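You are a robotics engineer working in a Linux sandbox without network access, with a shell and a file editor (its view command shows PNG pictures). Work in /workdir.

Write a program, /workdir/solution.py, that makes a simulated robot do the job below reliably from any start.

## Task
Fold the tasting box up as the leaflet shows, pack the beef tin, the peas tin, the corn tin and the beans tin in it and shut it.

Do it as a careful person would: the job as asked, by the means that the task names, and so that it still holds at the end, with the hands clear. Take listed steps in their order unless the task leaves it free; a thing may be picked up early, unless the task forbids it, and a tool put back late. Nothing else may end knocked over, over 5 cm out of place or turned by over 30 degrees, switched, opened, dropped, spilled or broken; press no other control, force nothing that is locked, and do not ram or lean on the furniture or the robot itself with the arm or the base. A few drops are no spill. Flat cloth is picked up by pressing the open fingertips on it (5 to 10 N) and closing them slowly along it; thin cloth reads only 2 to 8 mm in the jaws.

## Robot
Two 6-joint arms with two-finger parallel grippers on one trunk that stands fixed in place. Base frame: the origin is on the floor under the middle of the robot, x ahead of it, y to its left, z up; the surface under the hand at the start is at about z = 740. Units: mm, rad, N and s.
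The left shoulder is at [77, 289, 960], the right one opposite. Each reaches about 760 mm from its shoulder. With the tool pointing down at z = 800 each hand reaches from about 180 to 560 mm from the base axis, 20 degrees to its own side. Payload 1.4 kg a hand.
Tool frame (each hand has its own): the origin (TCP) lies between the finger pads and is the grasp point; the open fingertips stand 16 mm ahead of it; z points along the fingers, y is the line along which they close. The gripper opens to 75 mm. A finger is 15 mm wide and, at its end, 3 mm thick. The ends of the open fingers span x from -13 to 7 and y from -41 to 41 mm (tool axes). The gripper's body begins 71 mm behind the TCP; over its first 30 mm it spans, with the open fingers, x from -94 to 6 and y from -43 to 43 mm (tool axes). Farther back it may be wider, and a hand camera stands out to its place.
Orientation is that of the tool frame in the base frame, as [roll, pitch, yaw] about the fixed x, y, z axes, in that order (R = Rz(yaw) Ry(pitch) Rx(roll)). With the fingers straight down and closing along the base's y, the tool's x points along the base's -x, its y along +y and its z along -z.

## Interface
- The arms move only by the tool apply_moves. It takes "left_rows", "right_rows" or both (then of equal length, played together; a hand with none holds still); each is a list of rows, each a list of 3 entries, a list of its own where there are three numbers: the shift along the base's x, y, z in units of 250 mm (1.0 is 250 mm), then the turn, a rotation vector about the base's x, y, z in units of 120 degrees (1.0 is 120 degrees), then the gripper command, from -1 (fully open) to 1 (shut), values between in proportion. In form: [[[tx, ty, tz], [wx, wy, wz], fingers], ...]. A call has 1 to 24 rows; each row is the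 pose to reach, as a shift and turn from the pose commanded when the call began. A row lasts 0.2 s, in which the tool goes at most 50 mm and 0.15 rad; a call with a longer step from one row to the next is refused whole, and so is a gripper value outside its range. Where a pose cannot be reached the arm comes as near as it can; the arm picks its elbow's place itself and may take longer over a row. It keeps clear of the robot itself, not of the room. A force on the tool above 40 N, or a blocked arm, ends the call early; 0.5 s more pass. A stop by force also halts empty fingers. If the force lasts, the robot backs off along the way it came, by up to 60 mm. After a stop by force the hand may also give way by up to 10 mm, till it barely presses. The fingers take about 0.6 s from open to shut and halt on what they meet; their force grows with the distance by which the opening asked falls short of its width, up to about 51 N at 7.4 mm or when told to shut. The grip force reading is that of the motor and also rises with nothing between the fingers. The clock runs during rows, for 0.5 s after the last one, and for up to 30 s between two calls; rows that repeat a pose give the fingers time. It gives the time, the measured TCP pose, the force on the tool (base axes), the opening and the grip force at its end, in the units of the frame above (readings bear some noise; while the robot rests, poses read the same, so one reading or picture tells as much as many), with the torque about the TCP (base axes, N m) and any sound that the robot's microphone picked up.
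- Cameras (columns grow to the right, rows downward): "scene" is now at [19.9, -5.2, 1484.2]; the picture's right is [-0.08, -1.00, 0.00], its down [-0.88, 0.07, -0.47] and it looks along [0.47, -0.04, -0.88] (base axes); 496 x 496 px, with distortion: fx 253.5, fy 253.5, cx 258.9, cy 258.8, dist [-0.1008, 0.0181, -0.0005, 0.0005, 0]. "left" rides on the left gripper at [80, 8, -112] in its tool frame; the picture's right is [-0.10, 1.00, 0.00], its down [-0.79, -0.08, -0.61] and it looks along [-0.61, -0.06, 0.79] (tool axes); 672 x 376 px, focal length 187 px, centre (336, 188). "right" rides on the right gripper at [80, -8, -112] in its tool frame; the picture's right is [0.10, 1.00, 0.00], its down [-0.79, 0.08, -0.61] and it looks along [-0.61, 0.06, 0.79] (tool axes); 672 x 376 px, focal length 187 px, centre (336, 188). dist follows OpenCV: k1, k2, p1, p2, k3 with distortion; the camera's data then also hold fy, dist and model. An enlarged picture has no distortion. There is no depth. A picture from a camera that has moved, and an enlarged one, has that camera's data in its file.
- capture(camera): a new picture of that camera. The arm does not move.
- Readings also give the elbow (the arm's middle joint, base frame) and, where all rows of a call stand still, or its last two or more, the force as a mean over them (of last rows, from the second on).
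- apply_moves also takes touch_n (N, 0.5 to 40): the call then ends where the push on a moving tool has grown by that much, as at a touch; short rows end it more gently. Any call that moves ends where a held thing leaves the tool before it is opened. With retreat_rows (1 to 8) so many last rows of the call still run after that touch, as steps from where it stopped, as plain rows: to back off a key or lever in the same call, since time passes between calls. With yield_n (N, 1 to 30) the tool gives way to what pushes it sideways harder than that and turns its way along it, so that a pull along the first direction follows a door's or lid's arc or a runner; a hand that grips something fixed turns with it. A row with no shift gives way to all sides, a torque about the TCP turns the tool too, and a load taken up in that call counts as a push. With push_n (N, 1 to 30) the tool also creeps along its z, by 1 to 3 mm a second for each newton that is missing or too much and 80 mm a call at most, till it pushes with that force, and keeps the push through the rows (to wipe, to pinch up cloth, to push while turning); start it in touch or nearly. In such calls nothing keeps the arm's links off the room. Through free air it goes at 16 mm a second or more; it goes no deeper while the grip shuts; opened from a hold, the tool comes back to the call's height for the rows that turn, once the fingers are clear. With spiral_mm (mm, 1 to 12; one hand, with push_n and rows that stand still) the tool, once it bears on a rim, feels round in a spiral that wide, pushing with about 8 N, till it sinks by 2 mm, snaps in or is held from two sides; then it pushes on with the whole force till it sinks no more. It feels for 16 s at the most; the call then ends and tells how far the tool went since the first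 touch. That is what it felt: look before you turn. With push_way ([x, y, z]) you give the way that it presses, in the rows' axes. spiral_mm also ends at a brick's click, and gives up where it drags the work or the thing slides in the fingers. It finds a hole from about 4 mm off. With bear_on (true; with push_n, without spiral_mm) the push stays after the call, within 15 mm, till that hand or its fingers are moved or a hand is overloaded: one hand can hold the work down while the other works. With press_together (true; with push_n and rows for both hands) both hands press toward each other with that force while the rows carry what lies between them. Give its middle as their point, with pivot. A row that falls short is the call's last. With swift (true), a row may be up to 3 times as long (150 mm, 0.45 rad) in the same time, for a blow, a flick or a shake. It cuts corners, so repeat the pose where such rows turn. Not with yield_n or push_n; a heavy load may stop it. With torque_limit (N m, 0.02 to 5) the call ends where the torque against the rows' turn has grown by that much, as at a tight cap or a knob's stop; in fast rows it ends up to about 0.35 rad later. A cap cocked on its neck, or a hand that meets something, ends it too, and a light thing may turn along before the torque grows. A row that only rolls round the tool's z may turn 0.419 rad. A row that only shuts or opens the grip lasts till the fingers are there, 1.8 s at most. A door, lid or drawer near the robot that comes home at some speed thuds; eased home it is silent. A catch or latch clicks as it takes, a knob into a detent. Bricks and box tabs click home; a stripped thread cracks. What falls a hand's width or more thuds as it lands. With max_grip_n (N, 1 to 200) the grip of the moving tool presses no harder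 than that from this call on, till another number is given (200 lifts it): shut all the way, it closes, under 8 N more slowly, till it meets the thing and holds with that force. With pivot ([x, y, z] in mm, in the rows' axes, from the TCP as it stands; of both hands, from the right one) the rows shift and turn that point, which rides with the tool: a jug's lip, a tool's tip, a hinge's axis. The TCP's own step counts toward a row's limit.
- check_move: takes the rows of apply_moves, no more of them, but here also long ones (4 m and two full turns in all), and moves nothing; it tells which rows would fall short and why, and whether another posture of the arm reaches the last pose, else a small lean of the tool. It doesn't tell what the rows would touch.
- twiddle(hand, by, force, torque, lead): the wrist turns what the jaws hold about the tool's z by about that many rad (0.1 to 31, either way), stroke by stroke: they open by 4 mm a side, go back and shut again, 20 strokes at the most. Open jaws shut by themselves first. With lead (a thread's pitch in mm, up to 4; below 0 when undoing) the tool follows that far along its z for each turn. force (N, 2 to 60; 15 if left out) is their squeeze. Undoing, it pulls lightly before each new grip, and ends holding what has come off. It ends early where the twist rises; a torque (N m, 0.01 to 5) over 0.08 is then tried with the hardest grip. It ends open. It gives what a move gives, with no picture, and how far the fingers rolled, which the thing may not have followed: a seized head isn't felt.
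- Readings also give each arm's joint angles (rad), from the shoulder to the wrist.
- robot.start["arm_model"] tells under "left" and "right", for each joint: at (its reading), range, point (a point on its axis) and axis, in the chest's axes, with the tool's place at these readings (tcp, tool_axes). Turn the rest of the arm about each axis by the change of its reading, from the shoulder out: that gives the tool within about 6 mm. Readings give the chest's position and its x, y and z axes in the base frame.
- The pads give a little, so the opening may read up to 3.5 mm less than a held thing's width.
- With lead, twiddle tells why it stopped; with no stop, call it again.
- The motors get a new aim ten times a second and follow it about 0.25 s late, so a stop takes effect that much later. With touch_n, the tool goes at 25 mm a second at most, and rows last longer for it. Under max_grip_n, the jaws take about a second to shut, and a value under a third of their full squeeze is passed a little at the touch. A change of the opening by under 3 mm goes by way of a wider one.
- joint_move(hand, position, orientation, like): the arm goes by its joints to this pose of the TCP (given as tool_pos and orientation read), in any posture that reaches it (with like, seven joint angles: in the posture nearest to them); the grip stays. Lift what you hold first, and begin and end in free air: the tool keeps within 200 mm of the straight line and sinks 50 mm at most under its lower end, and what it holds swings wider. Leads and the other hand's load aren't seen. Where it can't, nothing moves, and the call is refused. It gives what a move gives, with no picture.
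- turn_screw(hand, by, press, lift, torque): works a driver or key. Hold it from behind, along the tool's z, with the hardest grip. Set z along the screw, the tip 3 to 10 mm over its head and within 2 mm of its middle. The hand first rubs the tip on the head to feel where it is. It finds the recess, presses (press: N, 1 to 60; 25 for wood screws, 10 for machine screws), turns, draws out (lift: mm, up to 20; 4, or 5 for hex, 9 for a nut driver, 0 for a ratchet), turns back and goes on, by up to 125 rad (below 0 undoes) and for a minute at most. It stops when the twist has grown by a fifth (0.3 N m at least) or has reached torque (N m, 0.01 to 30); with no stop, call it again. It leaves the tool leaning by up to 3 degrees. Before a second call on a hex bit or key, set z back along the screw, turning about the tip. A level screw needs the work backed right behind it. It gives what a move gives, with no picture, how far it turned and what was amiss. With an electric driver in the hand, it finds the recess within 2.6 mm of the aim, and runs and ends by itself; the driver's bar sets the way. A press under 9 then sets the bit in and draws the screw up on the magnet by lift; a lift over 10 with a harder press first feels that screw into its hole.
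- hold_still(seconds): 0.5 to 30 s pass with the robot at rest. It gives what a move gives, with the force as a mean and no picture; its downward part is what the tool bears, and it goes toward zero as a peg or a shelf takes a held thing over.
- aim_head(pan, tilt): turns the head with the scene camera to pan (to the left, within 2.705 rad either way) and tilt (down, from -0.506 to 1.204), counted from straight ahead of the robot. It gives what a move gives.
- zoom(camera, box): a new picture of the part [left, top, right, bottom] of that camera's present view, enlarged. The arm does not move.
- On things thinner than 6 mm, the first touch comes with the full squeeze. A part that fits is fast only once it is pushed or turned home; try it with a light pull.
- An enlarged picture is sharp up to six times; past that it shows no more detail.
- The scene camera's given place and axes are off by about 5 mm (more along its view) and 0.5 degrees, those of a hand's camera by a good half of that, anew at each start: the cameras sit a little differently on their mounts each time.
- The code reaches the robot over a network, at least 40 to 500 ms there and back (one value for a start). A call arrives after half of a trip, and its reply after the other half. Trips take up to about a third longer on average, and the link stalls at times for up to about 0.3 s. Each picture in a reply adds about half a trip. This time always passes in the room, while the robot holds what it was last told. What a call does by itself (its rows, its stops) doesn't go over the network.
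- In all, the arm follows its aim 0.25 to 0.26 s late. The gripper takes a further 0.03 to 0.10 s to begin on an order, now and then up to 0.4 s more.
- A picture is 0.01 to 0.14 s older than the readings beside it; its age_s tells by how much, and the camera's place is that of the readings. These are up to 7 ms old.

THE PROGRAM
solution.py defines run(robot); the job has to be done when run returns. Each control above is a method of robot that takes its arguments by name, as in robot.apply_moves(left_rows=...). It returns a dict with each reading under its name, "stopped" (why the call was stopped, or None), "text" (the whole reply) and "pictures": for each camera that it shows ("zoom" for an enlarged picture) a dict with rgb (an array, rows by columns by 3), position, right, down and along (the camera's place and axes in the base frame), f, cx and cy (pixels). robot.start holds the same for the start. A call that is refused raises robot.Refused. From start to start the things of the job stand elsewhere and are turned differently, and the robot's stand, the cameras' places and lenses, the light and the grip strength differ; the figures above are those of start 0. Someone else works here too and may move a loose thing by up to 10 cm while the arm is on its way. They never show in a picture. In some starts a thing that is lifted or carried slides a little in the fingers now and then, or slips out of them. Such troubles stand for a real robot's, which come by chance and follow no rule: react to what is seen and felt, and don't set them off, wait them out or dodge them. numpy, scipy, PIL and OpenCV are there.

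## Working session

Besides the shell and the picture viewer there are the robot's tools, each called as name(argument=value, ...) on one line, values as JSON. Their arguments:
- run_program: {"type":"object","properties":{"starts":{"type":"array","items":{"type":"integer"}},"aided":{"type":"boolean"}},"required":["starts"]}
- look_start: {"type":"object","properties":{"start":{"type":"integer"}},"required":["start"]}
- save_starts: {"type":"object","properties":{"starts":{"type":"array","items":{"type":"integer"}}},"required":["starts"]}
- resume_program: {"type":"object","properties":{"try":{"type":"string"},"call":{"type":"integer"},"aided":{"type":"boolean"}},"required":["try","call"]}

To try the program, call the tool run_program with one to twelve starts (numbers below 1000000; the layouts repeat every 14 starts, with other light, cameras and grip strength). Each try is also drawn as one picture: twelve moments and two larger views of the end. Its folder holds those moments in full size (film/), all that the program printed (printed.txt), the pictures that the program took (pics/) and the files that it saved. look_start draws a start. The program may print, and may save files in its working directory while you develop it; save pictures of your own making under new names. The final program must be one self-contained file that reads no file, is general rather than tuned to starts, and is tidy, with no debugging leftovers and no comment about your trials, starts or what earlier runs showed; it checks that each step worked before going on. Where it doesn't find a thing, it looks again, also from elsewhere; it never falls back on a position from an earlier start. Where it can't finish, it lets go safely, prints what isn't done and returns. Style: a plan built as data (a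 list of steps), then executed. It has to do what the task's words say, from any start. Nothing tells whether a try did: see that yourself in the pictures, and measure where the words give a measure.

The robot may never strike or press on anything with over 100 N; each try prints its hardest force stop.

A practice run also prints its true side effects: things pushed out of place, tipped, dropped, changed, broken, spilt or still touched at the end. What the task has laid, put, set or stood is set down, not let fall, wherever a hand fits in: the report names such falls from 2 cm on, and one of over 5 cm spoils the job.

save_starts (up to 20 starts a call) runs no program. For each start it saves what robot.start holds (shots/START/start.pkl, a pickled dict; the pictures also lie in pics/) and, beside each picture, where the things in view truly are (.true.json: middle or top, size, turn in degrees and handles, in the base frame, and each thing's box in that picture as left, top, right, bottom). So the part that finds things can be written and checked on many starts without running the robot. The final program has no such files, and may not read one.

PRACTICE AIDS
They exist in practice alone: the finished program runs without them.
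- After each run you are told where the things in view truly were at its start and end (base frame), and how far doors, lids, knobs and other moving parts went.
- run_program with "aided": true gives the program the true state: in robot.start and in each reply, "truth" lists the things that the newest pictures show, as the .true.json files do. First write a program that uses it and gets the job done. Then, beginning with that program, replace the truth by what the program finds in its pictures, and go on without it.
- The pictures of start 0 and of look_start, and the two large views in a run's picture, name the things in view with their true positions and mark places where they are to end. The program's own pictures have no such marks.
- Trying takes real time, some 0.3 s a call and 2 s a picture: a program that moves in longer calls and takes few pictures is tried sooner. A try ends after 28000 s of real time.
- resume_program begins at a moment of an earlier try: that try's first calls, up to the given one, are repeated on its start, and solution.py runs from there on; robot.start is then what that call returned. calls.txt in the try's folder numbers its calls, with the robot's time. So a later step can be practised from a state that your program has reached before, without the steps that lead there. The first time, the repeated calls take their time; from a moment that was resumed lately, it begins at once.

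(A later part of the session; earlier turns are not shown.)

```bash
cd /workdir; cat src/d_job.py src/f_pack.py src/g_plan.py
```

```text
# ---------------------------------------------------------------- what the robot knows

# Balls that cover the hand and wrist: middle in the tool frame, counted from the tip, and radius.
HAND_BALLS = [((-10, 25, -20), 30), ((-10, -25, -20), 30), ((-35, 0, -65), 65), ((-45, 0, -110), 75),
              ((85, 0, -140), 40), ((30, 0, -160), 35), ((-44, 0, -180), 55), ((-44, 0, -250), 85)]
# Poses from which a hand's camera sees the blank: tip, lean, tilt and the camera's side.
SURVEY = [((120, 0, 100), 20, 0, 180), ((50, -10, 60), 22, 0, 180), ((0, -70, 80), 0, 0, 130),
          ((90, 45, 60), 0, 0, 180), ((110, 120, 60), 21, 12, 180), ((30, 120, 130), 20, 20, 270),
          ((30, 50, 120), 20, 45, 270), ((40, 0, 60), 0, 0, 270), ((10, -90, 80), 22, -15, 270),
          ((20, -60, 70), 25, 15, 270), ((20, -130, 60), 0, 18, 260), ((90, -100, 60), 25, 15, 300),
          ((30, -20, 70), 25, 5, 215), ((230, -60, 70), 0, 0, 230), ((250, 20, 80), 0, 0, 275)]


class Eyes:
    """Takes pictures and puts them where the cameras truly are."""

    def __init__(self, hands):
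        self.hands, self.whites = hands, {}
        self.head_turn, self.head_shift = np.eye(3), np.zeros(3)
        hands.call("aim_head", pan=0.0, tilt=1.1)
        self.overview = self.capture("scene")

    def capture(self, camera):
        return self.placed(camera, self.hands.call("capture", camera=camera)["pictures"][camera])

    def zoom(self, points, margin):
        """The head's enlarged picture of the part of the table round these points."""
        pixels = self.overview.project(points.reshape(-1, 3))
        low, high = pixels.min(axis=0), pixels.max(axis=0)
        half = (high - low).max() / 2 + margin * self.overview.scale(points.reshape(-1, 3).mean(axis=0))
        size = self.overview.brightness.shape[0]
        half = int(np.clip(half, size / 12, size / 2))
        left, top = np.clip((low + high) / 2 - half, 0, size - 2 * half).astype(int).tolist()
        reply = self.hands.call("zoom", camera="scene", box=[left, top, left + 2 * half, top + 2 * half])
        return self.placed("scene", reply["pictures"]["zoom"])

    def placed(self, camera, shot):
        picture = Picture(shot)
        picture.colours -= self.whites.setdefault(camera, picture.white())
        if camera == "scene":
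            picture.position = self.head_turn @ picture.position + self.head_shift
            picture.axes = self.head_turn @ picture.axes
            self.hide_arms(picture)
        else:
            read = self.hands.reading(camera)
            picture.fixing = read.axes.T @ (picture.position - read.point), read.axes.T @ picture.axes
            picture.joints, picture.read = self.hands.joints(camera), read
            picture.position, picture.axes = self.hand_camera(camera, picture)
        return picture

    def hand_camera(self, hand, picture):
        arm = self.hands.arms[hand]
        tool, turn = arm.corrected(picture.read, picture.joints, 1), matrix_of(arm.mount[3:])
        return (tool.point + tool.axes @ (turn @ picture.fixing[0] + arm.mount[:3]),
                tool.axes @ turn @ picture.fixing[1])

    def hide_arms(self, picture):
        for hand in HANDS:
            tool = self.hands.actual(hand)
            balls = [(tool.point + tool.axes @ middle, radius) for middle, radius in HAND_BALLS]
            balls += [(middle, 65) for middle in np.linspace(balls[-1][0], self.hands.reply[hand + "_elbow"], 7)]
            for middle, radius in balls:
                cv2.circle(picture.clear, picture.project(middle).astype(int).tolist(),
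                           int(radius * picture.scale(middle)), 0, -1)

    def calibrate(self, box, head_view, views):
        """Find the arms' offsets, the camera mounts and head's place that make all views of the
        flat blank agree. Gives the blank's pose and how many views of each hand were used."""
        arms = self.hands.arms
        priors = np.tile(np.r_[0.012, 0.012, 0.012, 0.05, 0.03, 0.02, [12] * 3, [2.5] * 3, [0.005] * 3], 2)

        def adopt(values):
            for hand, part in zip(HANDS, np.split(values[3:] * priors, 2)):
                arms[hand].offsets, arms[hand].shift, arms[hand].mount = np.split(part, [6, 9])
            return Box(*(box.pose + values[:3]))

        def gap(blank, seen, position, axes, lever):
            turn = blank.axes @ seen[1] @ axes.T
            return np.r_[blank.origin + blank.axes @ seen[0] + turn @ lever - position - lever, 150 * rotvec(turn)]

        def residuals(values):
            blank = adopt(values)
            gaps = [gap(blank, head_seen, head_view.position, head_view.axes, np.zeros(3)) / [6, 6, 8, 1.3, 1.3, 1.3]]
            for hand, picture, seen in sights:
                position, axes = self.hand_camera(hand, picture)
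                gaps.append(gap(blank, seen, position, axes, picture.read.point - position) / 1.1)
            return np.concatenate(gaps + [values[3:]])

        head_seen = camera_over_blank(head_view, box, (8, 4, 3))
        if head_seen is None:
            raise Hitch("the blank's outline is not clear from the head")
        values, blank = np.zeros(33), box
        for reaches in ((28, 16, 8, 4, 3), (8, 4, 3)):
            sights = []
            for hand, picture in views:
                picture.position, picture.axes = self.hand_camera(hand, picture)
                if (seen := camera_over_blank(picture, blank, reaches)) is not None:
                    sights.append((hand, picture, seen))
            values = least_squares(residuals, values, loss="soft_l1", f_scale=2, max_nfev=15).x
            blank = adopt(values)
        turn = blank.axes @ head_seen[1] @ head_view.axes.T
        shift = blank.origin + blank.axes @ head_seen[0] - turn @ head_view.position
        self.head_turn, self.head_shift = turn @ self.head_turn, turn @ self.head_shift + shift
        self.overview = self.capture("scene")
        return blank, min(sum(sight[0] == hand for sight in sights) for hand in HANDS)


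class Job:
    """The hands, the eyes and what was last seen."""

    def __init__(self, robot):
        self.hands = Hands(robot)
        self.hands.park()
        self.eyes = Eyes(self.hands)
        self.edge = front_edge(self.eyes.overview)
        self.box = search_box(self.eyes.overview, Box(400, 0, 0))
        self.tins, self.notes = {}, {}

    def box_pictures(self, *boxes):
        corners = np.concatenate([slab.reshape(-1, 3) for box in boxes for slab in box.slabs().values()])
        pictures = [self.eyes.zoom(corners, 35)]
        for picture in pictures:
            front = picture.project(np.array([(x, y, TABLE) for x in (60, self.edge + 5) for y in (-400, 400)]))
            cv2.fillConvexPoly(picture.clear, cv2.convexHull(front.astype(np.int32)), 0)
        return pictures

    def see_box(self, shape=None):
        """Measure the box's pose and the creases in `shape`, which may have come to the angles
        given there. Search for the box if it is not where it was."""
        shape, pose = shape or {}, self.box.pose
        shapes = [self.box.angles] + [{**self.box.angles, **shape}] * bool(shape)
        bent = [crease for crease, angle in shapes[-1].items() if crease in shape or (
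            angle and not (self.notes.get("latched") and crease in TRAY))]
        for search, creases in ((False, list(shape)), (False, bent), (True, list(shape)), (True, bent)):
            if search:
                pose = search_box(self.eyes.capture("scene"), Box(*pose, shapes[-1])).pose
            guesses = [Box(*pose, angles) for angles in shapes]
            pictures = self.box_pictures(*guesses)
            box, _ = max((fit_box(pictures, guess, creases) for guess in guesses), key=lambda found: found[1])
            if misfit(pictures[0], box) < 2:
                self.box = box
                return box
        raise Hitch("the box is not seen in the shape it should have")

    def tin_pictures(self, missing):
        """Pictures in which to look for the tins that are still missing, the likeliest first."""
        for sign in (1, -1):
            places = [self.tins[name].centre for name in missing if name in self.tins]
            if places := [place for place in places if sign * place[1] > 0]:
                yield self.eyes.zoom(np.array(places), 110)
        for y in (250, -200):
            yield self.eyes.zoom(np.array([450.0, y, TABLE]), 300)
        for hand in HANDS:
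            self.hands.approach(hand, Box(330, 0, 0).way(hand, (260, 0, 150), pointing(), NEAR))
            picture = self.eyes.capture(hand)
            self.hands.park()
            yield picture

    def tin_in(self, picture, name):
        """The tin as the picture shows it, on the table or on the box's floor, or None."""
        tin = lying_tin(picture, name, TABLE)
        if tin is not None and np.all(np.abs(self.box.local("right", tin.centre)[:2]) < (85, 72)):
            return lying_tin(picture, name, TABLE + CARD)
        return tin

    def see_tins(self, names):
        missing = list(names)
        pictures = self.tin_pictures(missing)
        while missing:
            if (picture := next(pictures, None)) is None:
                raise Hitch(f"the {missing[0]} is not to be seen")
            for name in list(missing):
                if (tin := self.tin_in(picture, name)) is not None:
                    self.tins[name] = tin
                    missing.remove(name)

# ---------------------------------------------------------------- packing

SLOT_U, BACK_ROW, FRONT_ROW = 37.5, 37.0, -23.0
GRIP_DEPTH = 11.0


def in_tray(job, name):
    u, v, _ = job.box.local("right", job.tins[name].centre)
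    return abs(u) < 85 and abs(v) < 72


def extent(job, name, hand="right"):
    """Least and greatest (u, v) of a tin."""
    tin = job.tins[name]
    corners = np.array([job.box.local(hand, corner) for corner in tin.centre + (TIN_CORNERS * TIN) @ tin.axes.T])
    return corners.min(axis=0)[:2], corners.max(axis=0)[:2]


def packed(job, name):
    """Whether the tin lies in a quarter of the tray, clear of where the wings and the tuck flap go."""
    low, high = extent(job, name)
    return (in_tray(job, name) and low[0] > -76 and high[0] < 76 and low[1] > -57 and np.all(high - low < (73, 61))
            and (low[0] > -2 or high[0] < 2) and (low[1] > 2 or high[1] < 10))


def free_slot(job, hand, name):
    """(u, v) for the next tin on that hand's side, keeping clear of those already in."""
    others = [extent(job, other, hand) for other in job.tins if other != name and in_tray(job, other)]
    behind = [low[1] for low, high in others if low[0] + high[0] > 0 and low[1] + high[1] > 10]
    v = np.clip(min(behind) - 34, FRONT_ROW - 6, FRONT_ROW + 1) if behind else BACK_ROW
    beside = [high[0] for low, high in others if low[0] + high[0] < 0 and abs(low[1] + high[1] - 2 * v) < 90]
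    return np.clip(max(beside, default=-10) + 40, SLOT_U, SLOT_U + 3), v


def grasp_of(job, hand, tin, gap):
    """Fingers down on either side of the tin, in the easier of the two ways round."""
    arm = job.hands.arms[hand]
    ways = [Way(tin.centre + UP * (TIN[2] / 2 - GRIP_DEPTH), tool_axes(DOWN, sign * tin.axes[:, 0]), gap)
            for sign in (1, -1)]
    return min(ways, key=lambda way: 10 * arm.posture(way)[1] + abs(arm.posture(way)[0][5]))


def tin_in_hand(job, hand, name):
    """How the tin sits between the fingers: its middle and its axes in the tool frame."""
    picture, tool = job.eyes.capture(hand), job.hands.actual(hand)

    def seat(values):
        return Tin(np.array([values[0], 0, values[1] + TIN[2] / 2 - GRIP_DEPTH]),
                   spin((0, 1, 0), np.radians(values[2])) @ np.diag([1, -1, -1]))

    def in_room(values):
        return Tin(tool.point + tool.axes @ seat(values).centre, tool.axes @ seat(values).axes)

    tin, quality = fit_tin(picture, name, in_room, np.zeros(3), np.diag([1, 0.7, 1.5]))
    if quality < 0.4 or not 45 < tool.gap < 58:
        raise Hitch(f"the {name} is not seen between the fingers")
    return Tin(tool.axes.T @ (tin.centre - tool.point), tool.axes.T @ tin.axes)


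def put_down(hands, hand, way, gap):
    """Lower what the hand holds till it bears, and let go unless it bears well above `way`."""
    hands.go(hand, way.raised(9), step=10, rest=1, carrying=True)
    hands.press(hand, 4, carrying=True)
    if hands.actual(hand).point[2] > way.point[2] + 7:
        raise Hitch("the tin has come down on something")
    hands.grip(hand, gap)
    hands.go(hand, hands.aim[hand].raised(70), step=20)


def pack_tin(job, name):
    hands, box = job.hands, job.box
    hand = "left" if box.local("right", job.tins[name].centre)[0] < 0 else "right"
    gap = 62 if in_tray(job, name) else STROKE
    grasp = grasp_of(job, hand, job.tins[name], gap)
    hands.approach(hand, grasp.raised(55), clearance=110)
    seen = job.tin_in(job.eyes.capture(hand), name)
    if seen is None or norm(seen.centre - job.tins[name].centre) > 25:
        raise Hitch(f"the {name} is not where it was")
    grasp = grasp_of(job, hand, seen, gap)
    sag = hands.settle(hand, grasp.raised(22), step=15)
    hands.go(hand, grasp.moved(sag), step=8, rest=1)
    hands.grip(hand, 0)
    u, v = free_slot(job, hand, name)
    try:
        carried = grasp.opened(0)
        over = box.way(hand, (u, min(v, 28), 72), pointing(), OUTWARD)
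        hands.go(hand, [carried.raised(25), carried.raised(63), over], step=25, rest=1, carrying=True)
        seat = tin_in_hand(job, hand, name)

        def holding(v, w):
            level = box.way(hand, (u, v, w + TIN[2] / 2), pointing(), OUTWARD)
            axes = level.axes @ np.diag([1, -1, -1]) @ seat.axes.T
            return Way(level.point - axes @ seat.centre, axes)

        placing = hands.settle(hand, holding(min(v, 28), 56), step=10, carrying=True)
        hands.go(hand, holding(min(v, 28), 30).moved(placing), step=10, carrying=True)
        placing = hands.settle(hand, holding(v, 28), sag=placing, step=10, carrying=True)
        put_down(hands, hand, holding(v, CARD).moved(placing * (1, 1, 0)), 57)
        job.tins[name] = Tin(box.origin + box.vector(hand, (u, v, CARD + TIN[2] / 2)), box.axes)
    except Hitch:
        if hands.aim[hand].gap == 0 and hands.reading(hand).gap > 40:
            here = hands.aim[hand]
            hands.go(hand, [here.raised(max(0, TABLE + 80 - here.point[2])), carried.raised(70), carried.raised(25)])
            put_down(hands, hand, carried.raised(15), gap)
        raise


# ---------------------------------------------------------------- shutting

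def shut_lid(job):
    """Draw the lid over by a fingertip on the tuck flap, push the flap in behind the front wall
    while the other hand keeps the box from sliding, and press the lid home."""
    hands, hand, helper = job.hands, "right", "left"
    wall, lid, tuck = job.box["back wall"], job.box["lid"], job.box["tuck"]

    def on_tuck(slope, fold, gap=40, radius=20, off=3, u=10, tilt=20):
        upright = min(90, max(wall, slope - lid))
        v, w = on_lid(upright, slope - upright, 136)
        way = slope + fold
        point = u, v + radius * cos(way) + off * sin(way), w + radius * sin(way) - off * cos(way)
        return job.box.way(hand, point, pointing(22, tilt), OUTWARD, gap, finger=(0, -1, 0))

    def backstop(u, v, w):
        return job.box.way(helper, (u, v, w), pointing(20, 5), OUTWARD)

    def on_top(tilt, v, w):
        return job.box.way(hand, (10, v, w), pointing(22, tilt), OUTWARD, 40, finger=(0, 1, 0))

    start = wall + lid
    behind = on_tuck(start, tuck, 0, 8, 34, tilt=22)
    hands.approach(hand, behind.backed(60), clearance=230)
    sag = hands.settle(hand, behind) * (0, 0, 1)
    hands.go(hand, on_tuck(start + 4, tuck, 0, 14, 12, tilt=21).moved(sag), step=10, rest=1)
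    for slope in (50, 65, 80, 95, 110, 125, 140, 152):
        if slope > start + 8:
            hands.go(hand, on_tuck(slope, tuck + 10, np.clip(slope - 65, 0, 40)).moved(sag), step=10, rest=1)
        if slope in (110, 152) and slope > start + 8:
            job.see_box({"back wall": 90, "lid": slope - 85})
    if job.box["lid"] < 45:
        raise Hitch("the lid has slipped off the finger")

    hands.go(helper, [backstop(150, 92, 110).opened(0), backstop(40, 92, 40), backstop(0, 92, 14)], rest=1)
    hands.settle(helper, backstop(0, 86, 10), step=5)
    hands.press(helper, 15, bear_on=True)
    job.see_box()

    extra = np.zeros(3)
    for slope, fold, tries in ((156, 72, 1), (157, 88, 2), (158, 107, 4), (164, 107, 3), (168, 101, 2)):
        way = on_tuck(slope, fold, radius=24, u=6)
        for _ in range(tries):
            hands.go(hand, way.moved(extra), step=5, rest=1, slack=60)
            _, v, w = job.box.axes.T @ (way.point - hands.fingertip(hand, way))
            if max(abs(v), abs(w)) < 1.5:
                break
            push = np.clip(1.6 * v, -8, 8)
            extra = extra + job.box.axes @ (0, push, np.clip(0.8 * w, -8, 8) + 0.35 * push)
    hands.go(hand, hands.aim[hand].moved(0.7 * hands.lag(hand)), step=5, rest=1)

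    here = hands.aim[helper]
    hands.go(helper, [here.moved(job.box.vector(helper, step)) for step in ((0, 12, 20), (60, 25, 90))])
    hands.park([helper])
    job.see_box({"lid": 82})
    for stage in ((10, -28, 63), (0, -28, 63), (-10, -27, 62), (-20, -24, 60), (-22, -22, 54)):
        hands.go(hand, on_top(*stage), step=4, rest=1)
    for w in (50, 47, 44, 41, 38):
        hands.go(hand, on_top(-22, -22, w), step=4, rest=1)
        if hands.fingertip(hand, on_top(-22, -22, w))[2] < TABLE + 49:
            break
    hands.go(hand, hands.aim[hand].raised(25), step=4)


# ---------------------------------------------------------------- the plan

# act(job, *arguments) does the step and done(job) tells whether it holds. `shape` names the
# creases that it moves, with the angles at which they should come to rest; `place` gives
# the x at which the box has to lie for it; `tins` are the tins to look at afterwards.
Step = namedtuple("Step", "name act arguments done shape place tins tries", defaults=({}, None, (), 4))


def blank_place(job):
    """The whole blank on the table, and its front within easy reach."""
    return max(398, job.edge + 203)


def tray_place(job):
    """Near enough to reach behind the lid."""
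    return max(335, job.edge + 60)


def within(**limits):
    return lambda job: all(low <= job.box[name.replace("_", " ")] <= high for name, (low, high) in limits.items())


def fold_step(name, act, hand, crease, rest, low, high, place, also=(), flap=None):
    crease = f"{hand} {crease}"
    return Step(name.format(hand), act, (hand, flap) if flap else (hand,), within(**{crease: (low, high)}),
                {crease: rest, **{f"{hand} {other}": angle for other, angle in also}}, place)


PLAN = [
    Step("take the bearings of the hands", take_bearings, (), lambda job: job.notes.get("views used", 0) >= 8),
    *[fold_step("fold up the {} side", fold_flap, hand, "side", 85, 77, 115, blank_place,
                (("front ear", -15), ("back ear", -15)), SIDE) for hand in HANDS[::-1]],
    *[step for hand in HANDS[::-1] for step in (
        fold_step("fold in the {} front ear", fold_front_ear, hand, "front ear", 67, 55, 130, blank_place,
                  (("side", 80),)),
        fold_step("fold in the {} back ear", fold_back_ear, hand, "back ear", 92, 84, 130, blank_place,
                  (("side", 78),)))],
    Step("raise the front wall", raise_front, (), lambda job: job.box["front wall"] + job.box["wall top"] > 45,
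         {"front wall": 33, "wall top": 34, "inner wall": 5}, blank_place),
    Step("roll the inner wall down into its slots", roll_front, (),
         lambda job: job.notes.get("latched") and job.box["front wall"] > 82, TRAY, blank_place),
    *[fold_step("fold the lid's {} wing", fold_flap, hand, "wing", 94, 87, 120, tray_place, (), WING) for hand in HANDS[::-1]],
    Step("raise the back wall", raise_back, (), within(back_wall=(22, 100)), {"back wall": 33, "lid": 0}, tray_place),
    Step("fold the tuck flap", fold_tuck, (), within(tuck=(59, 110)),
         {"back wall": 28, "lid": 0, "tuck": 67}, tray_place),
    *[Step("pack the " + name, pack_tin, (name,), lambda job, name=name: packed(job, name), {}, tray_place, (name,), 6)
      for name in TIN_COLOURS],
    Step("shut the lid", shut_lid, (), lambda job: job.box["back wall"] + job.box["lid"] > 175, SHUT, tray_place),
]


def withdraw(job):
    """Ease off whatever the fingers touch or pinch, and park both hands."""
    hands = job.hands
    for _ in range(3):
        try:
            for hand in HANDS[::-1]:
                if hands.aim[hand].gap < 1 < hands.reading(hand).gap:
                    hands.grip(hand, 30, max_grip_n=200)
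                here = hands.aim[hand]
                if here.point[2] < TABLE + 100:
                    hands.go(hand, here.backed(25).raised(TABLE + 80 - here.point[2]), slack=90)
            return hands.park()
        except Hitch as hitch:
            print("while withdrawing:", hitch)


def make_ready(job, step):
    """See that the tins are out of the way and in reach, and that the box lies where the step needs it."""
    def astray():
        return np.any(np.abs(job.box.pose - (step.place(job) + 6, 0, 0)) > (18, 32, 8))

    if astray() or step.tins or not job.tins:
        job.see_tins([name for name in TIN_COLOURS if name not in job.tins or not in_tray(job, name)])
    for _ in range(10):
        if tin_errands(job):
            move_tin_aside(job)
        elif astray():
            slide_box(job, step.place(job))
        else:
            return
    raise Hitch("the box and the tins will not stay where they are slid")


def perform(job, step):
    for _ in range(step.tries):
        if job.tins and step.done(job):
            return True
        try:
            if step.place:
                make_ready(job, step)
            step.act(job, *step.arguments)
        except Hitch as hitch:
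            print(f"{step.name}: {hitch}")
        withdraw(job)
        try:
            job.see_box(step.shape)
            job.see_tins(step.tins)
        except Hitch as hitch:
            print(f"{step.name}: {hitch}")
        if step.done(job):
            return True
    return False


def run(robot):
    job = Job(robot)
    for index, step in enumerate(PLAN):
        if not perform(job, step):
            print("Not done:", "; ".join(later.name for later in PLAN[index:]))
            return
    print("The box is folded, packed and shut.")
```

```bash
cd /workdir; cat src/c_vision.py; cat src/z_dev.py; cat mk.py; cat lg.sh sm.sh; ls; ls runs 2>/dev/null | tail -20
```

```text
# ---------------------------------------------------------------- pictures

class Picture:
    """A camera's picture with its place; `colours` and `brightness` are given per pixel."""

    def __init__(self, shot):
        self.position = np.array(shot["position"], float)
        self.axes = Rotation.from_matrix(np.column_stack([shot["right"], shot["down"], shot["along"]])).as_matrix()
        self.focal = np.array([shot["f"], shot.get("fy", shot["f"])])
        self.centre = np.array([shot["cx"], shot["cy"]]) - 0.5
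        self.distortion = shot.get("dist")
        self.rgb = cv2.GaussianBlur(shot["rgb"].astype(np.float32), (0, 0), 0.6)
        self.brightness = self.rgb.mean(axis=2)
        self.colours = np.log((self.rgb[..., ::2] + 8) / (self.rgb[..., 1:2] + 8))
        self.clear = np.ones_like(self.brightness)

    def project(self, points, position=None, axes=None):
        position, axes = (self.position, self.axes) if position is None else (position, axes)
        rays = (points - position) @ axes
        plane = rays[..., :2] / np.maximum(rays[..., 2:], 1.0)
        if self.distortion is not None:
            k1, k2, p1, p2, k3 = self.distortion
            x, y, r = plane[..., 0], plane[..., 1], (plane ** 2).sum(axis=-1)
            scale = 1 + k1 * r + k2 * r ** 2 + k3 * r ** 3
            plane = np.stack([x * scale + 2 * p1 * x * y + p2 * (r + 2 * x * x),
                              y * scale + p1 * (r + 2 * y * y) + 2 * p2 * x * y], axis=-1)
        return self.centre + self.focal * plane

    def scale(self, point):
        """Pixels per mm at that point."""
        return self.focal[0] / max(1.0, (point - self.position) @ self.axes[:, 2])

    def sample(self, layer, pixels):
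        pixels = pixels.astype(np.float32)
        return cv2.remap(layer, pixels[..., 0], pixels[..., 1], cv2.INTER_LINEAR)

    def from_above(self, layer, height, cell):
        """The layer on a level grid over the table (rows along x, columns along y), and the grid."""
        x, y = np.meshgrid(np.arange(60, 880, cell), np.arange(-600, 640, cell), indexing="ij")
        grid = np.stack([x, y, np.full(x.shape, height)], axis=-1)
        return self.sample(layer, self.project(grid)), grid

    def paint(self, canvas, points, value=255):
        """Fill the convex hull of the points' image."""
        pixels = np.clip(self.project(points.reshape(-1, 3)), -4000, 4000)
        cv2.fillConvexPoly(canvas, cv2.convexHull((16 * pixels).round().astype(np.int32)), value, cv2.LINE_AA, 4)

    def canvas(self):
        return np.zeros(self.brightness.shape, np.uint8)

    def white(self):
        return np.median(self.colours[self.brightness > np.percentile(self.brightness, 75)], axis=0)

    def likeness(self, colour):
        """From -1 to 1: whether a pixel has the hue of `colour` and about half its strength or more."""
        colour = np.float32(colour)
        share = self.colours @ colour / (colour @ colour)
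        astray = np.linalg.norm(self.colours - share[..., None] * colour, axis=2) / norm(colour)
        return np.clip(3 * (share - 0.3 - astray), -1, 1) * self.clear


def climb(score, start, moves, scales):
    """Pattern search: the nearby values with the best score, and that score."""
    best, top = np.array(start, float), score(start)
    for scale in scales:
        for _ in range(8):
            before = top
            for move in [sign * scale * move for move in moves for sign in (1, -1)]:
                while (value := score(best + move)) > top:
                    best, top = best + move, value
            if top == before:
                break
    return best, top


# ---------------------------------------------------------------- seeing the flat blank

def outline_marks():
    """Points along the blank's longer edges and their outward normals, in the box frame."""
    points, normals = [], []
    for a, b in zip(BLANK_OUTLINE, np.roll(BLANK_OUTLINE, -1, axis=0)):
        length, (du, dv) = norm(b - a), unit(b - a)
        if length >= 12:
            for along in np.linspace(2.5, length - 2.5, int(length / 4)):
                points.append((a[0] + du * along, a[1] + dv * along, CARD))
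                normals.append((dv, -du, 0))
    return np.array(points), np.array(normals)


def card_edges(picture, pixels, normals, reach):
    """Where card gives way to the table along each normal, and whether it does."""
    along = np.arange(-reach - 3, reach + 3.1, 0.5)
    probes = pixels[:, None] + normals[:, None] * along[:, None]
    blue, bright, brown = (picture.sample(layer, probes) for layer in (
        np.ascontiguousarray(picture.rgb[..., 2]), picture.brightness,
        picture.colours[..., 0] - picture.colours[..., 1]))
    rise = (blue[:, 7:-5] - blue[:, 5:-7]) * (
        (brown[:, :-12] - brown[:, 12:] > 0.2) & (bright[:, :-12] > 45) & (bright[:, 12:] > 60))
    return pixels + normals * along[6:-6][rise.argmax(axis=1), None], rise.max(axis=1) > 5


def camera_over_blank(picture, box, reaches):
    """The camera's place and axes in the box frame, from the flat blank's outline, or None."""
    points, normals = outline_marks()
    points, normals = box.origin + points @ box.axes.T, normals @ box.axes.T
    points[((picture.position - points) * normals).sum(axis=1) > 0, 2] -= CARD
    tangents = np.cross(UP, normals)

    def camera(change):
        return picture.position + change[:3], matrix_of(change[3:] / 100) @ picture.axes

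    change = np.zeros(6)
    for reach in reaches:
        pixels = picture.project(points, *camera(change))
        across = (picture.project(points + tangents, *camera(change)) - pixels)[:, ::-1] * (-1, 1)
        across /= np.linalg.norm(across, axis=1, keepdims=True) + 1e-9
        edges, found = card_edges(picture, pixels, across, reach)
        if found.sum() < 60:
            return None
        fit = least_squares(lambda x: np.r_[((picture.project(points, *camera(x)) - edges) * across)
                                            .sum(axis=1)[found], 0.03 * x],
                            change, loss="cauchy", f_scale=max(0.5, reach / 6))
        change = fit.x
    position, axes = camera(change)
    good = (np.abs(fit.fun) < 1).sum() > max(60, 0.7 * found.sum())
    return (box.axes.T @ (position - box.origin), box.axes.T @ axes) if good else None


# ---------------------------------------------------------------- seeing the box

RANGES = {"side": (0, 115), "ear": (-50, 130), "wall": (0, 100), "top": (-10, 100),
          "lid": (-15, 100), "tuck": (-10, 110), "wing": (0, 120)}


def card_layer(picture):
    """From -1 (table) to 1 (card)."""
    share = (picture.colours[..., 0] - picture.colours[..., 1]) / (CARD_COLOUR[0] - CARD_COLOUR[1])
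    return np.float32(np.clip(4 * (share - 0.55), -1, 1) * picture.clear)


def rim_layer(picture):
    """High where the dark flutes show in a cut edge."""
    around = cv2.medianBlur(picture.brightness.astype(np.uint8), 15).astype(np.float32) + 5
    darker = cv2.GaussianBlur(np.abs(1 - (picture.brightness + 5) / around), (0, 0), 0.8)
    return np.float32((np.clip(darker / 0.12, 0, 2) - 0.7) * picture.clear)


def fluted_edges():
    """For each panel, the corners at which its cut edges across the flutes begin."""
    return {name: [i for i, (a, b) in enumerate(zip(panel.outline, panel.outline[1:] + panel.outline[:1]))
                   if abs(b[1] - a[1]) > 1.5 * abs(b[0] - a[0]) and max(abs(a[0]), abs(b[0])) > 100]
            for name, panel in PANELS.items()}


FLUTED = fluted_edges()


def draw_box(picture, box):
    """The box as the picture should show it: where there is card, and where fluted edges."""
    card, rims = picture.canvas(), picture.canvas()
    for name, slab in sorted(box.slabs().items(), key=lambda item: item[1][..., 2].max()):
        picture.paint(card, slab)
        picture.paint(rims, slab, 0)
        for i in FLUTED[name]:
            rim = slab[:, [i, (i + 1) % slab.shape[1]]]
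            if np.cross(rim[0, 1] - rim[0, 0], rim[1, 0] - rim[0, 0]) @ unit(picture.position - rim[0, 0]) > 0:
                picture.paint(rims, rim)
    return card, rims


def fit_box(pictures, guess, creases):
    """The box that suits the pictures best, with its pose and the named creases left free, and its score."""
    layers = [(picture, card_layer(picture), rim_layer(picture), 255 * picture.scale(guess.origin) ** 2)
              for picture in pictures]
    start = np.r_[guess.pose, [guess[crease] for crease in creases]]

    limits = np.reshape([RANGES[crease.split()[-1]] for crease in creases], (-1, 2)).T

    def build(values):
        return Box(*values[:3], {**guess.angles, **dict(zip(creases, np.clip(values[3:], *limits)))})

    def score(values):
        total = -0.3 * np.abs(values - start)[3:].sum()
        for picture, card_seen, rims_seen, area in layers:
            card, rims = draw_box(picture, build(values))
            total += (np.vdot(card_seen, np.float32(card)) + np.vdot(rims_seen, np.float32(rims))) / area
        return total

    singles = np.diag([1, 1, 0.4] + [1.5] * len(creases))
    pairs = [singles[3 + i] - singles[3 + creases.index(PANELS[crease].parent)]
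             for i, crease in enumerate(creases) if PANELS[crease].parent in creases]
    values, _ = climb(score, start, singles[:3], (4, 2))
    for i, crease in 2 * list(enumerate(creases, 3)):
        tries = [np.r_[values[:i], angle, values[i + 1:]] for angle in np.arange(*limits[:, i - 3], 3)]
        values = max(tries + [values], key=score)
    values, top = climb(score, values, [*singles, *pairs], (2, 1, 0.5, 0.25))
    return build(values), top


def misfit(picture, box):
    """By how much the card's outline is off the box's, on average; large if too little shows."""
    card, _ = draw_box(picture, box)
    width = 2 * int(8 * picture.scale(box.origin)) + 1
    band = (cv2.morphologyEx(card, cv2.MORPH_GRADIENT, np.ones((width, width))) > 127) & (picture.clear > 0)
    wrong = band & (card_layer(picture) * (card - 127.5) < -64)
    return 16 * wrong.sum() / band.sum() if band.sum() > 300 * width * picture.scale(box.origin) / 2 else 16.0


def search_box(picture, shape):
    """The rough pose of a box folded like `shape`, wherever it lies."""
    cell = 4.0
    seen, grid = picture.from_above(card_layer(picture), TABLE + CARD, cell)
    card, _ = picture.from_above(np.float32(draw_box(picture, shape)[0] > 127), TABLE + CARD, cell)
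    middle = (shape.origin[1::-1] - grid[0, 0, 1::-1]) / cell
    best = (-np.inf,)
    for turn in range(-180, 180, 4):
        warp = cv2.getRotationMatrix2D(tuple(middle), turn, 1)
        warp[:, 2] += 90 - middle
        inside = cv2.warpAffine(card, warp, (181, 181))
        ring = cv2.dilate(inside, np.ones((9, 9))) - inside
        match = cv2.filter2D(seen, -1, inside / inside.sum() - ring / ring.sum(), borderType=cv2.BORDER_CONSTANT)
        best = max(best, (match.max(), *grid.reshape(-1, 3)[match.argmax(), :2], shape.pose[2] + turn))
    return Box(best[1], best[2], (best[3] + 180) % 360 - 180, shape.angles)


def front_edge(picture):
    """The x from which on the white table top is seen."""
    white = (np.linalg.norm(picture.colours, axis=2) < 0.12) & (
        picture.brightness > 0.65 * np.percentile(picture.brightness, 80))
    seen, grid = picture.from_above(np.float32(white), TABLE, 3.0)
    runs = cv2.erode(seen, np.ones((7, 1)), anchor=(0, 0))[:, np.abs(grid[0, :, 1] - 50) < 250] > 0.5
    return float(np.percentile(grid[runs.argmax(axis=0), 0, 0][runs.any(axis=0)], 30))


# ---------------------------------------------------------------- seeing the tins

def fit_tin(picture, name, build, start, moves):
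    """The tin, of those that `build` makes of some values, that suits the picture best,
    and how well its coloured top and its white label do, from -1 to 1."""
    like = np.float32(picture.likeness(TIN_COLOURS[name]))
    lettered = np.maximum(like, -0.1)

    def drawn(tin):
        parts = picture.canvas(), picture.canvas(), picture.canvas()
        for part, corners in zip(parts, (TIN_CORNERS * TIN_TOP, TIN_CORNERS[4:] * TIN_TOP, TIN_CORNERS[4:] * TIN_LABEL)):
            picture.paint(part, tin.centre + corners @ tin.axes.T)
        return cv2.subtract(parts[0], parts[1]), cv2.subtract(parts[1], parts[2]), parts[2]

    def score(values):
        sides, rim, _ = drawn(build(values))
        return np.vdot(like, np.float32(rim)) + 0.5 * np.vdot(lettered, np.float32(sides))

    tin = build(climb(score, start, moves, (8, 4, 2, 1, 0.5, 0.25))[0])
    sides, rim, label = ((part > 127) & (picture.clear > 0) for part in drawn(tin))
    scale = picture.scale(tin.centre)
    if min(rim.sum(), label.sum()) < 500 * scale ** 2:
        return tin, -1.0
    body = sides | rim
    around = (cv2.dilate(np.uint8(body), np.ones((2 * int(8 * scale) + 1,) * 2)) > 0) & ~body
    paper = (np.linalg.norm(picture.colours, axis=2) < 0.25) & (picture.brightness > 0.8 * picture.brightness[rim].mean())
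    return tin, float(min((like[rim].mean() - like[around].mean()) / 2, 2.5 * paper[label].mean()))


def lying_tin(picture, name, base):
    """The tin lying on a surface at height `base`, wherever the picture shows it, or None."""
    cell = 2.0
    seen, grid = picture.from_above(np.float32(picture.likeness(TIN_COLOURS[name]) > 0), base + TIN[2], cell)
    radius = np.hypot(*np.mgrid[-32:33, -32:33]) * cell
    kernel = np.float32(np.select([radius < 17, radius < 42, radius < 50, radius < 64], [-1.5, 1, 0, -1]))
    match = cv2.filter2D(seen, -1, kernel)
    for _ in range(3):
        peak = grid.reshape(-1, 3)[match.argmax()]
        match[np.linalg.norm(grid - peak, axis=2) < 50] = -np.inf
        tin, quality = max((fit_tin(picture, name, lambda v: Tin(np.r_[v[:2], base + TIN[2] / 2], yawed(v[2])),
                                    np.r_[peak[:2], yaw], np.diag([1, 1, 2])) for yaw in (0, 60, 120)),
                           key=lambda found: found[1])
        if quality > 0.45:
            return tin
    return None



# ================================================================ DEV ONLY
import pickle, sys, time, traceback
from PIL import Image
LOG=open("log.txt","w"); T0=time.time(); DEV=dict(n=0,truth={},shots=[],last={},rec=[],job=None)
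def log(*a): print(*a,file=LOG,flush=True)
I=lambda a:str(np.round(a).astype(int).tolist()).replace(" ","")
F1=lambda a:"["+",".join("%.1f"%x for x in a)+"]"
AB=lambda n:"LID" if n=="lid" else "TK" if n=="tuck" else "".join(w[0] for w in n.split()).upper()
def tname(n): return n.replace("tasting box ","").replace("lid wing","wing").replace("lid flap","tuck")
def tangles(): return {n:t["now"] for n,t in DEV["truth"].items() if "now" in t and n in PANELS}
def tpose():
    b=DEV["truth"].get("tasting box"); return None if b is None else np.array([*b["centre"][:2],(b["yaw"]+270)%360-180])
def caller():
    f=sys._getframe(2)
    while f.f_code.co_name in("call","_call","move","go","settle","approach","press","grip","lift","anchor","capture","zoom","<lambda>","in_reach","placed","<listcomp>","<genexpr>"): f=f.f_back
    return "%s:%d"%(f.f_code.co_name[:10],f.f_lineno)
_call=Hands.call
def call(s,control,**kw):
    short=""
    if control=="apply_moves" and CHECK:
        DEV["n"]+=1; c=s.robot.check_move(**{k:v for k,v in kw.items() if k.endswith("_rows")})
        if "every row is in reach" not in c["text"]: short=" SHORT "+c["text"][:170].replace("\n"," ")
    DEV["n"]+=1
    t0=time.time()
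    try: r=_call(s,control,**kw); DEV.setdefault("spent",{}); DEV["spent"][control]=DEV["spent"].get(control,0)+time.time()-t0
    except Hitch as e: log("[%d] %s REFUSED %s"%(DEV["n"],caller(),str(e)[:150])); raise
    for t in r.get("truth") or []: DEV["truth"][tname(t["name"])]=t
    if control=="apply_moves": DEV["pending"]=("[%d] %s"%(DEV["n"],caller()),[k[:-5] for k in kw if k.endswith("_rows")],short,r)
    return r
Hands.call=call
_lag=Hands.lag; _rebase=Hands.rebase
def flush(s):
    if not DEV.get("pending"): return
    o,hs,short,r=DEV.pop("pending"); job=DEV["job"]; box=getattr(job,"box",None) or Box(400,0,0)
    for h in hs: o+=" %s p%s e%s F%s o%.0f"%(h[0],I(box.local("right",s.actual(h).point)),I(box.axes.T@_lag(s,h)),I(box.axes.T@np.array(r[h+"_force"])),r[h+"_opening"])
    a=tangles(); o+=" |"+"".join(" %s=%.0f"%(AB(n),v) for n,v in a.items() if abs(v-DEV["last"].get(n,0))>1.5)
    DEV["last"].update({n:v for n,v in a.items() if abs(v-DEV["last"].get(n,0))>1.5})
    p=tpose()
    if p is not None and np.abs(p-DEV["last"].get("pose",0)).max()>1.5: DEV["last"]["pose"]=p; o+=" box%s"%I(p)
    for n in TIN_COLOURS:
        if n in DEV["truth"]:
            c=np.array(DEV["truth"][n]["centre"])
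            if np.abs(c-DEV["last"].setdefault(n,c)).max()>3: DEV["last"][n]=c; o+=" %s%s"%(n[:-4],I(c-(0,0,750)))
    log(o+(" STOP "+r["stopped"][:110] if r["stopped"] else "")+(" HEARD "+r["heard"] if r.get("heard") else "")+short)
def lag(s,h): flush(s); return _lag(s,h)
def rebase(s,h,gap=None): flush(s); return _rebase(s,h,gap)
Hands.lag=lag; Hands.rebase=rebase
def pack_picture(p,shot):
    return dict(jpg=cv2.imencode(".png",shot["rgb"])[1],shot={k:v for k,v in shot.items() if k!="rgb"},position=p.position,axes=p.axes,clear=np.packbits(p.clear>0),white=p.white_used,camera=p.camera)
_placed=Eyes.placed
def placed(s,camera,shot):
    p=_placed(s,camera,shot); p.shot=shot; p.white_used=s.whites[camera]; p.camera=camera; DEV["pic"]=p; return p
Eyes.placed=placed
def record(kind,pics,**kw):
    with open("rec.pkl","ab") as f: pickle.dump(dict(kind=kind,n=DEV["n"],pics=[pack_picture(p,p.shot) for p in pics],truth=dict(DEV["truth"]),**kw),f)
_bp=Job.box_pictures
def box_pictures(s,*b): DEV["bp"]=_bp(s,*b); return DEV["bp"]
Job.box_pictures=box_pictures
_see=Job.see_box
def see_box(s,shape=None):
    DEV["job"]=s; before=s.box; t0=time.time(); fail=None
    try: _see(s,shape)
    except Hitch as e: fail=e
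    b=s.box; a=tangles(); p=tpose(); record("box",DEV["bp"],before=(before.pose,before.angles),shape=shape,after=(b.pose,b.angles),fail=bool(fail))
    log("[%d] SEE%s %s%s mis%.1f"%(DEV["n"]," FAILED" if fail else "",F1(b.pose),"" if p is None else " d"+F1(b.pose-p),misfit(DEV["bp"][0],b)),
        " ".join("%s=%.0f"%(AB(n),v)+("/%.0f"%a[n] if n in a else "") for n,v in b.angles.items() if n in (shape or {}) or abs(v-a.get(n,v))>4),"%.0fs"%(time.time()-t0))
    if TRUE_ANGLES and a:
        s.box=fit_box(DEV["bp"],Box(*(p+DEV.get("gauge",0) if fail else b.pose),{**b.angles,**a}),[])[0]; DEV["gauge"]=s.box.pose-p; return s.box
    if fail: raise fail
    return b
Job.see_box=see_box
_tin_in=Job.tin_in
def tin_in(s,picture,name):
    t=_tin_in(s,picture,name); record("tin",[picture],name=name,found=None if t is None else tuple(t)); g=DEV["truth"].get(name)
    yaw=lambda t:np.degrees(np.arctan2(t.axes[1,0],t.axes[0,0]))
    if t is not None or picture.camera!="scene": log("[%d] TIN %s %s"%(DEV["n"],name[:-4],picture.camera),"none" if t is None else I([*t.centre[:2],yaw(t)])+(" d"+F1([*(t.centre-g["centre"]),(yaw(t)-g["yaw"]+90)%180-90]) if g else ""))
    if t is None and TRUE_TINS and g and picture.camera!="scene": t=Tin(np.array(g["centre"])+np.r_[DEV.get("gauge",np.zeros(3))[:2],0],yawed(g["yaw"]))
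    return t
Job.tin_in=tin_in
_tih=tin_in_hand
def tin_in_hand(job,hand,name):
    try: t=_tih(job,hand,name); log("   seat",F1(t.centre),"pitch %.1f"%np.degrees(np.arcsin(t.axes[2,0]))); return t
    finally: record("held",[DEV["pic"]],name=name,tool=tuple(job.hands.actual(hand)))
_cal=Eyes.calibrate
def calibrate(s,box,head_view,views):
    t0=time.time(); record("cal",[head_view]+[p for _,p in views],views=[(h,p.fixing,p.joints,tuple(p.read)) for h,p in views],box=box.pose,model=s.hands.robot.start["arm_model"],chest=s.hands.robot.start["chest position"])
    b,used=_cal(s,box,head_view,views); p=tpose()
    log("CAL used",used,"blank d",None if p is None else F1(b.pose-p),*["%s off%s t%s mount%s"%(h[0],F1(np.degrees(a.offsets)),I(a.shift),F1(a.mount[:3])) for h,a in s.hands.arms.items()],"%.0fs"%(time.time()-t0))
    if TIPS:
        for h in HANDS:
            s.hands.approach(h,Box(330,0,0).way(h,(150,0,150),pointing(),OUTWARD,75)); q=s.placed(h,s.hands.call("zoom",camera=h,box=[260,130,412,215])["pictures"]["zoom"]); record("tips",[q],hand=h,tool=tuple(s.hands.actual(h))); s.hands.park()
    return b,used
Eyes.calibrate=calibrate
def stored_bearings(job):
    m=DEV["model"]; c=(CALS or {}).get(str([round(x,2) for x in m["left"]["at"]+m["right"]["at"]]))
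    if c is None: return take_bearings(job)
    for k,a in job.hands.arms.items(): a.offsets,a.shift,a.mount=map(np.array,c["arms"][k]); job.hands.rebase(k); job.hands.anchor(k)
    job.eyes.head_turn,job.eyes.head_shift=map(np.array,c["head"]); job.eyes.overview=job.eyes.capture("scene"); job.notes["views used"]=15; job.see_box()
PLAN[0]=PLAN[0]._replace(act=stored_bearings)
_perform=perform
def perform(job,step):
    DEV["job"]=job; log("=== %s (call %d, %.0f s real, %.0f s robot)"%(step.name,DEV["n"],time.time()-T0,job.hands.reply["time"]))
    with open("state.pkl","ab") as f: pickle.dump(dict(step=step.name,n=DEV["n"],arms={h:(a.offsets,a.shift,a.mount) for h,a in job.hands.arms.items()},model=DEV["model"],whites=job.eyes.whites,head=(job.eyes.head_turn,job.eyes.head_shift),edge=job.edge,box=(job.box.pose,job.box.angles),tins={n:tuple(t) for n,t in job.tins.items()},notes=job.notes),f)
    ok=_perform(job,step._replace(tries=min(step.tries,TRIES)))
    if STOP_AFTER and STOP_AFTER in step.name: log("stopped for practice"); return False
    return ok
_print=print
def print(*a,**k):
    if "file" not in k: log("!!",*a)
    _print(*a,**k)
_run=run
def run(robot):
    global PLAN
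    try:
        if RESUME:
            st=RESUME; A=np.array; robot.start["arm_model"]=DEV["model"]=st["model"]; DEV["n"]=st["n"]; job=Job.__new__(Job); job.hands=h=Hands(robot); job.eyes=e=Eyes.__new__(Eyes)
            for k,a in h.arms.items(): a.offsets,a.shift,a.mount=map(A,st["arms"][k]); h.rebase(k,min(75,h.reply[k+"_opening"])); h.anchor(k)
            e.hands=h; e.whites={k:np.float32(v) for k,v in st["whites"].items()}; e.head_turn,e.head_shift=map(A,st["head"]); e.overview=e.capture("scene")
            job.edge=st["edge"]; job.box=Box(*st["box"][0],st["box"][1]); job.tins={n:Tin(*map(A,t)) for n,t in st["tins"].items()}; job.notes=st["notes"]
            for step in PLAN[[s.name for s in PLAN].index(st["step"]):]:
                if not perform(job,step): break
        else: DEV["model"]=robot.start["arm_model"]; _run(robot)
    except Exception: log(traceback.format_exc()); raise
    log("spent",{k:round(v) for k,v in DEV["spent"].items()},"cpu %.0f"%time.process_time())
    log("END call %d, %.0f s real"%(DEV["n"],time.time()-T0),{AB(n):round(v) for n,v in tangles().items()})
#!/usr/bin/env python3
# mk.py [final] [KEY=value ...] [resume=RUNDIR:step-substring]
import sys,glob,pickle,numpy as np,py_compile
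src=''.join(open(f).read() for f in sorted(glob.glob('/workdir/src/[a-y]_*.py')))
if 'final' not in sys.argv:
    o=dict(CHECK='False',TRUE_ANGLES='False',TRUE_TINS='False',TIPS='False',TRIES='9',CALS='None',STOP_AFTER='None',RESUME='None')
    def plain(x):
        if isinstance(x,dict): return {k:plain(v) for k,v in x.items()}
        if isinstance(x,(list,tuple)): return [plain(v) for v in x]
        return x.tolist() if hasattr(x,'tolist') else x
    extra=''
    for a in sys.argv[1:]:
        k,v=a.split('=',1)
        if k=='resume':
            d,name=v.split(':'); f=open(glob.glob(f'/workdir/runs/{d}*/state.pkl')[0],'rb')
            while name not in (st:=pickle.load(f))['step']: pass
            def plain(x):
                if isinstance(x,dict): return {k:plain(v) for k,v in x.items()}
                if isinstance(x,(list,tuple)): return [plain(v) for v in x]
                return x.tolist() if hasattr(x,'tolist') else x
            o['RESUME']=repr(plain(st)); print('resume at call',st['n'],st['step'])
        elif k=='cals': o['CALS']=repr(plain(pickle.load(open('/workdir/data/cals.pkl','rb'))))
        elif k=='exp': extra=open(v).read()
        else: o[k]=v
    src+='\n'+''.join(f'{k}={v}\n' for k,v in o.items())+open('/workdir/src/z_dev.py').read()+extra
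open('/workdir/solution.py','w').write(src); py_compile.compile('/workdir/solution.py',doraise=True)
#!/bin/bash
# lg.sh run_start from-pattern [lines]  : compact log view
grep -v "take_beari\|park:\|withdraw" /workdir/runs/$1/log.txt | grep -A${3:-40} -m1 -- "$2" | sed 's/ |$//' | cut -c1-${4:-150}
#!/bin/bash
# sm.sh run : summary for every start
for d in /workdir/runs/$1_*; do echo "## $(basename $d)"; grep "^===\|^!!\|STOP\|SHORT\|FAILED\|REFUSED\|Error\|^END" $d/log.txt | grep -v "Not done" | sed 's/^=== \(.*\) (call \([0-9]*\), .*/>\2 \1/; s/fold \(up\|in\) the //; s/ p\[.*|//' | cut -c1-${2:-120} | tr '\n' ';' | cut -c1-${3:-1500}; echo; done
__pycache__
an1.py
an2.py
an3.py
an4.py
an5.py
an6.py
an7.py
an8.py
cal10.py
cal_016_start10.pkl
cal_016_start5.pkl
chk.py
data
e1.py
e10.py
e11.py
e12.py
e13.py
e14.py
e15.py
e16.py
e17.py
e18.py
e19.py
e2.py
e20.py
e21.py
e22.py
e3.py
e4.py
e5.py
e6.py
e7.py
e8.py
e9.py
ed.py
geo.py
keepcal.py
kin.py
last.sh
lg.sh
lib.py
lib2.py
mk.py
mk.sh
mkcal.py
model.py
mont.py
off.py
outl.py
pics
plot.py
rect.py
runs
shots
sm.sh
solution.py
src
st.py
st2.py
st3.py
st4.py
st5.py
start0
t1.py
t10.py
t11.py
t12.py
t13.py
t14.py
t15.py
t16.py
t17.py
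t18.py
t19.py
t2.py
t3.py
t4.py
t5.py
top.py
x1.py
x2.py
x3.py
065_start3
065_start5
066_start0
066_start10
066_start3
066_start5
066_start9
067_start0
067_start1
067_start10
067_start2
067_start3
067_start5
067_start8
067_start9
068_start0
068_start1
068_start10
068_start2
068_start3
```

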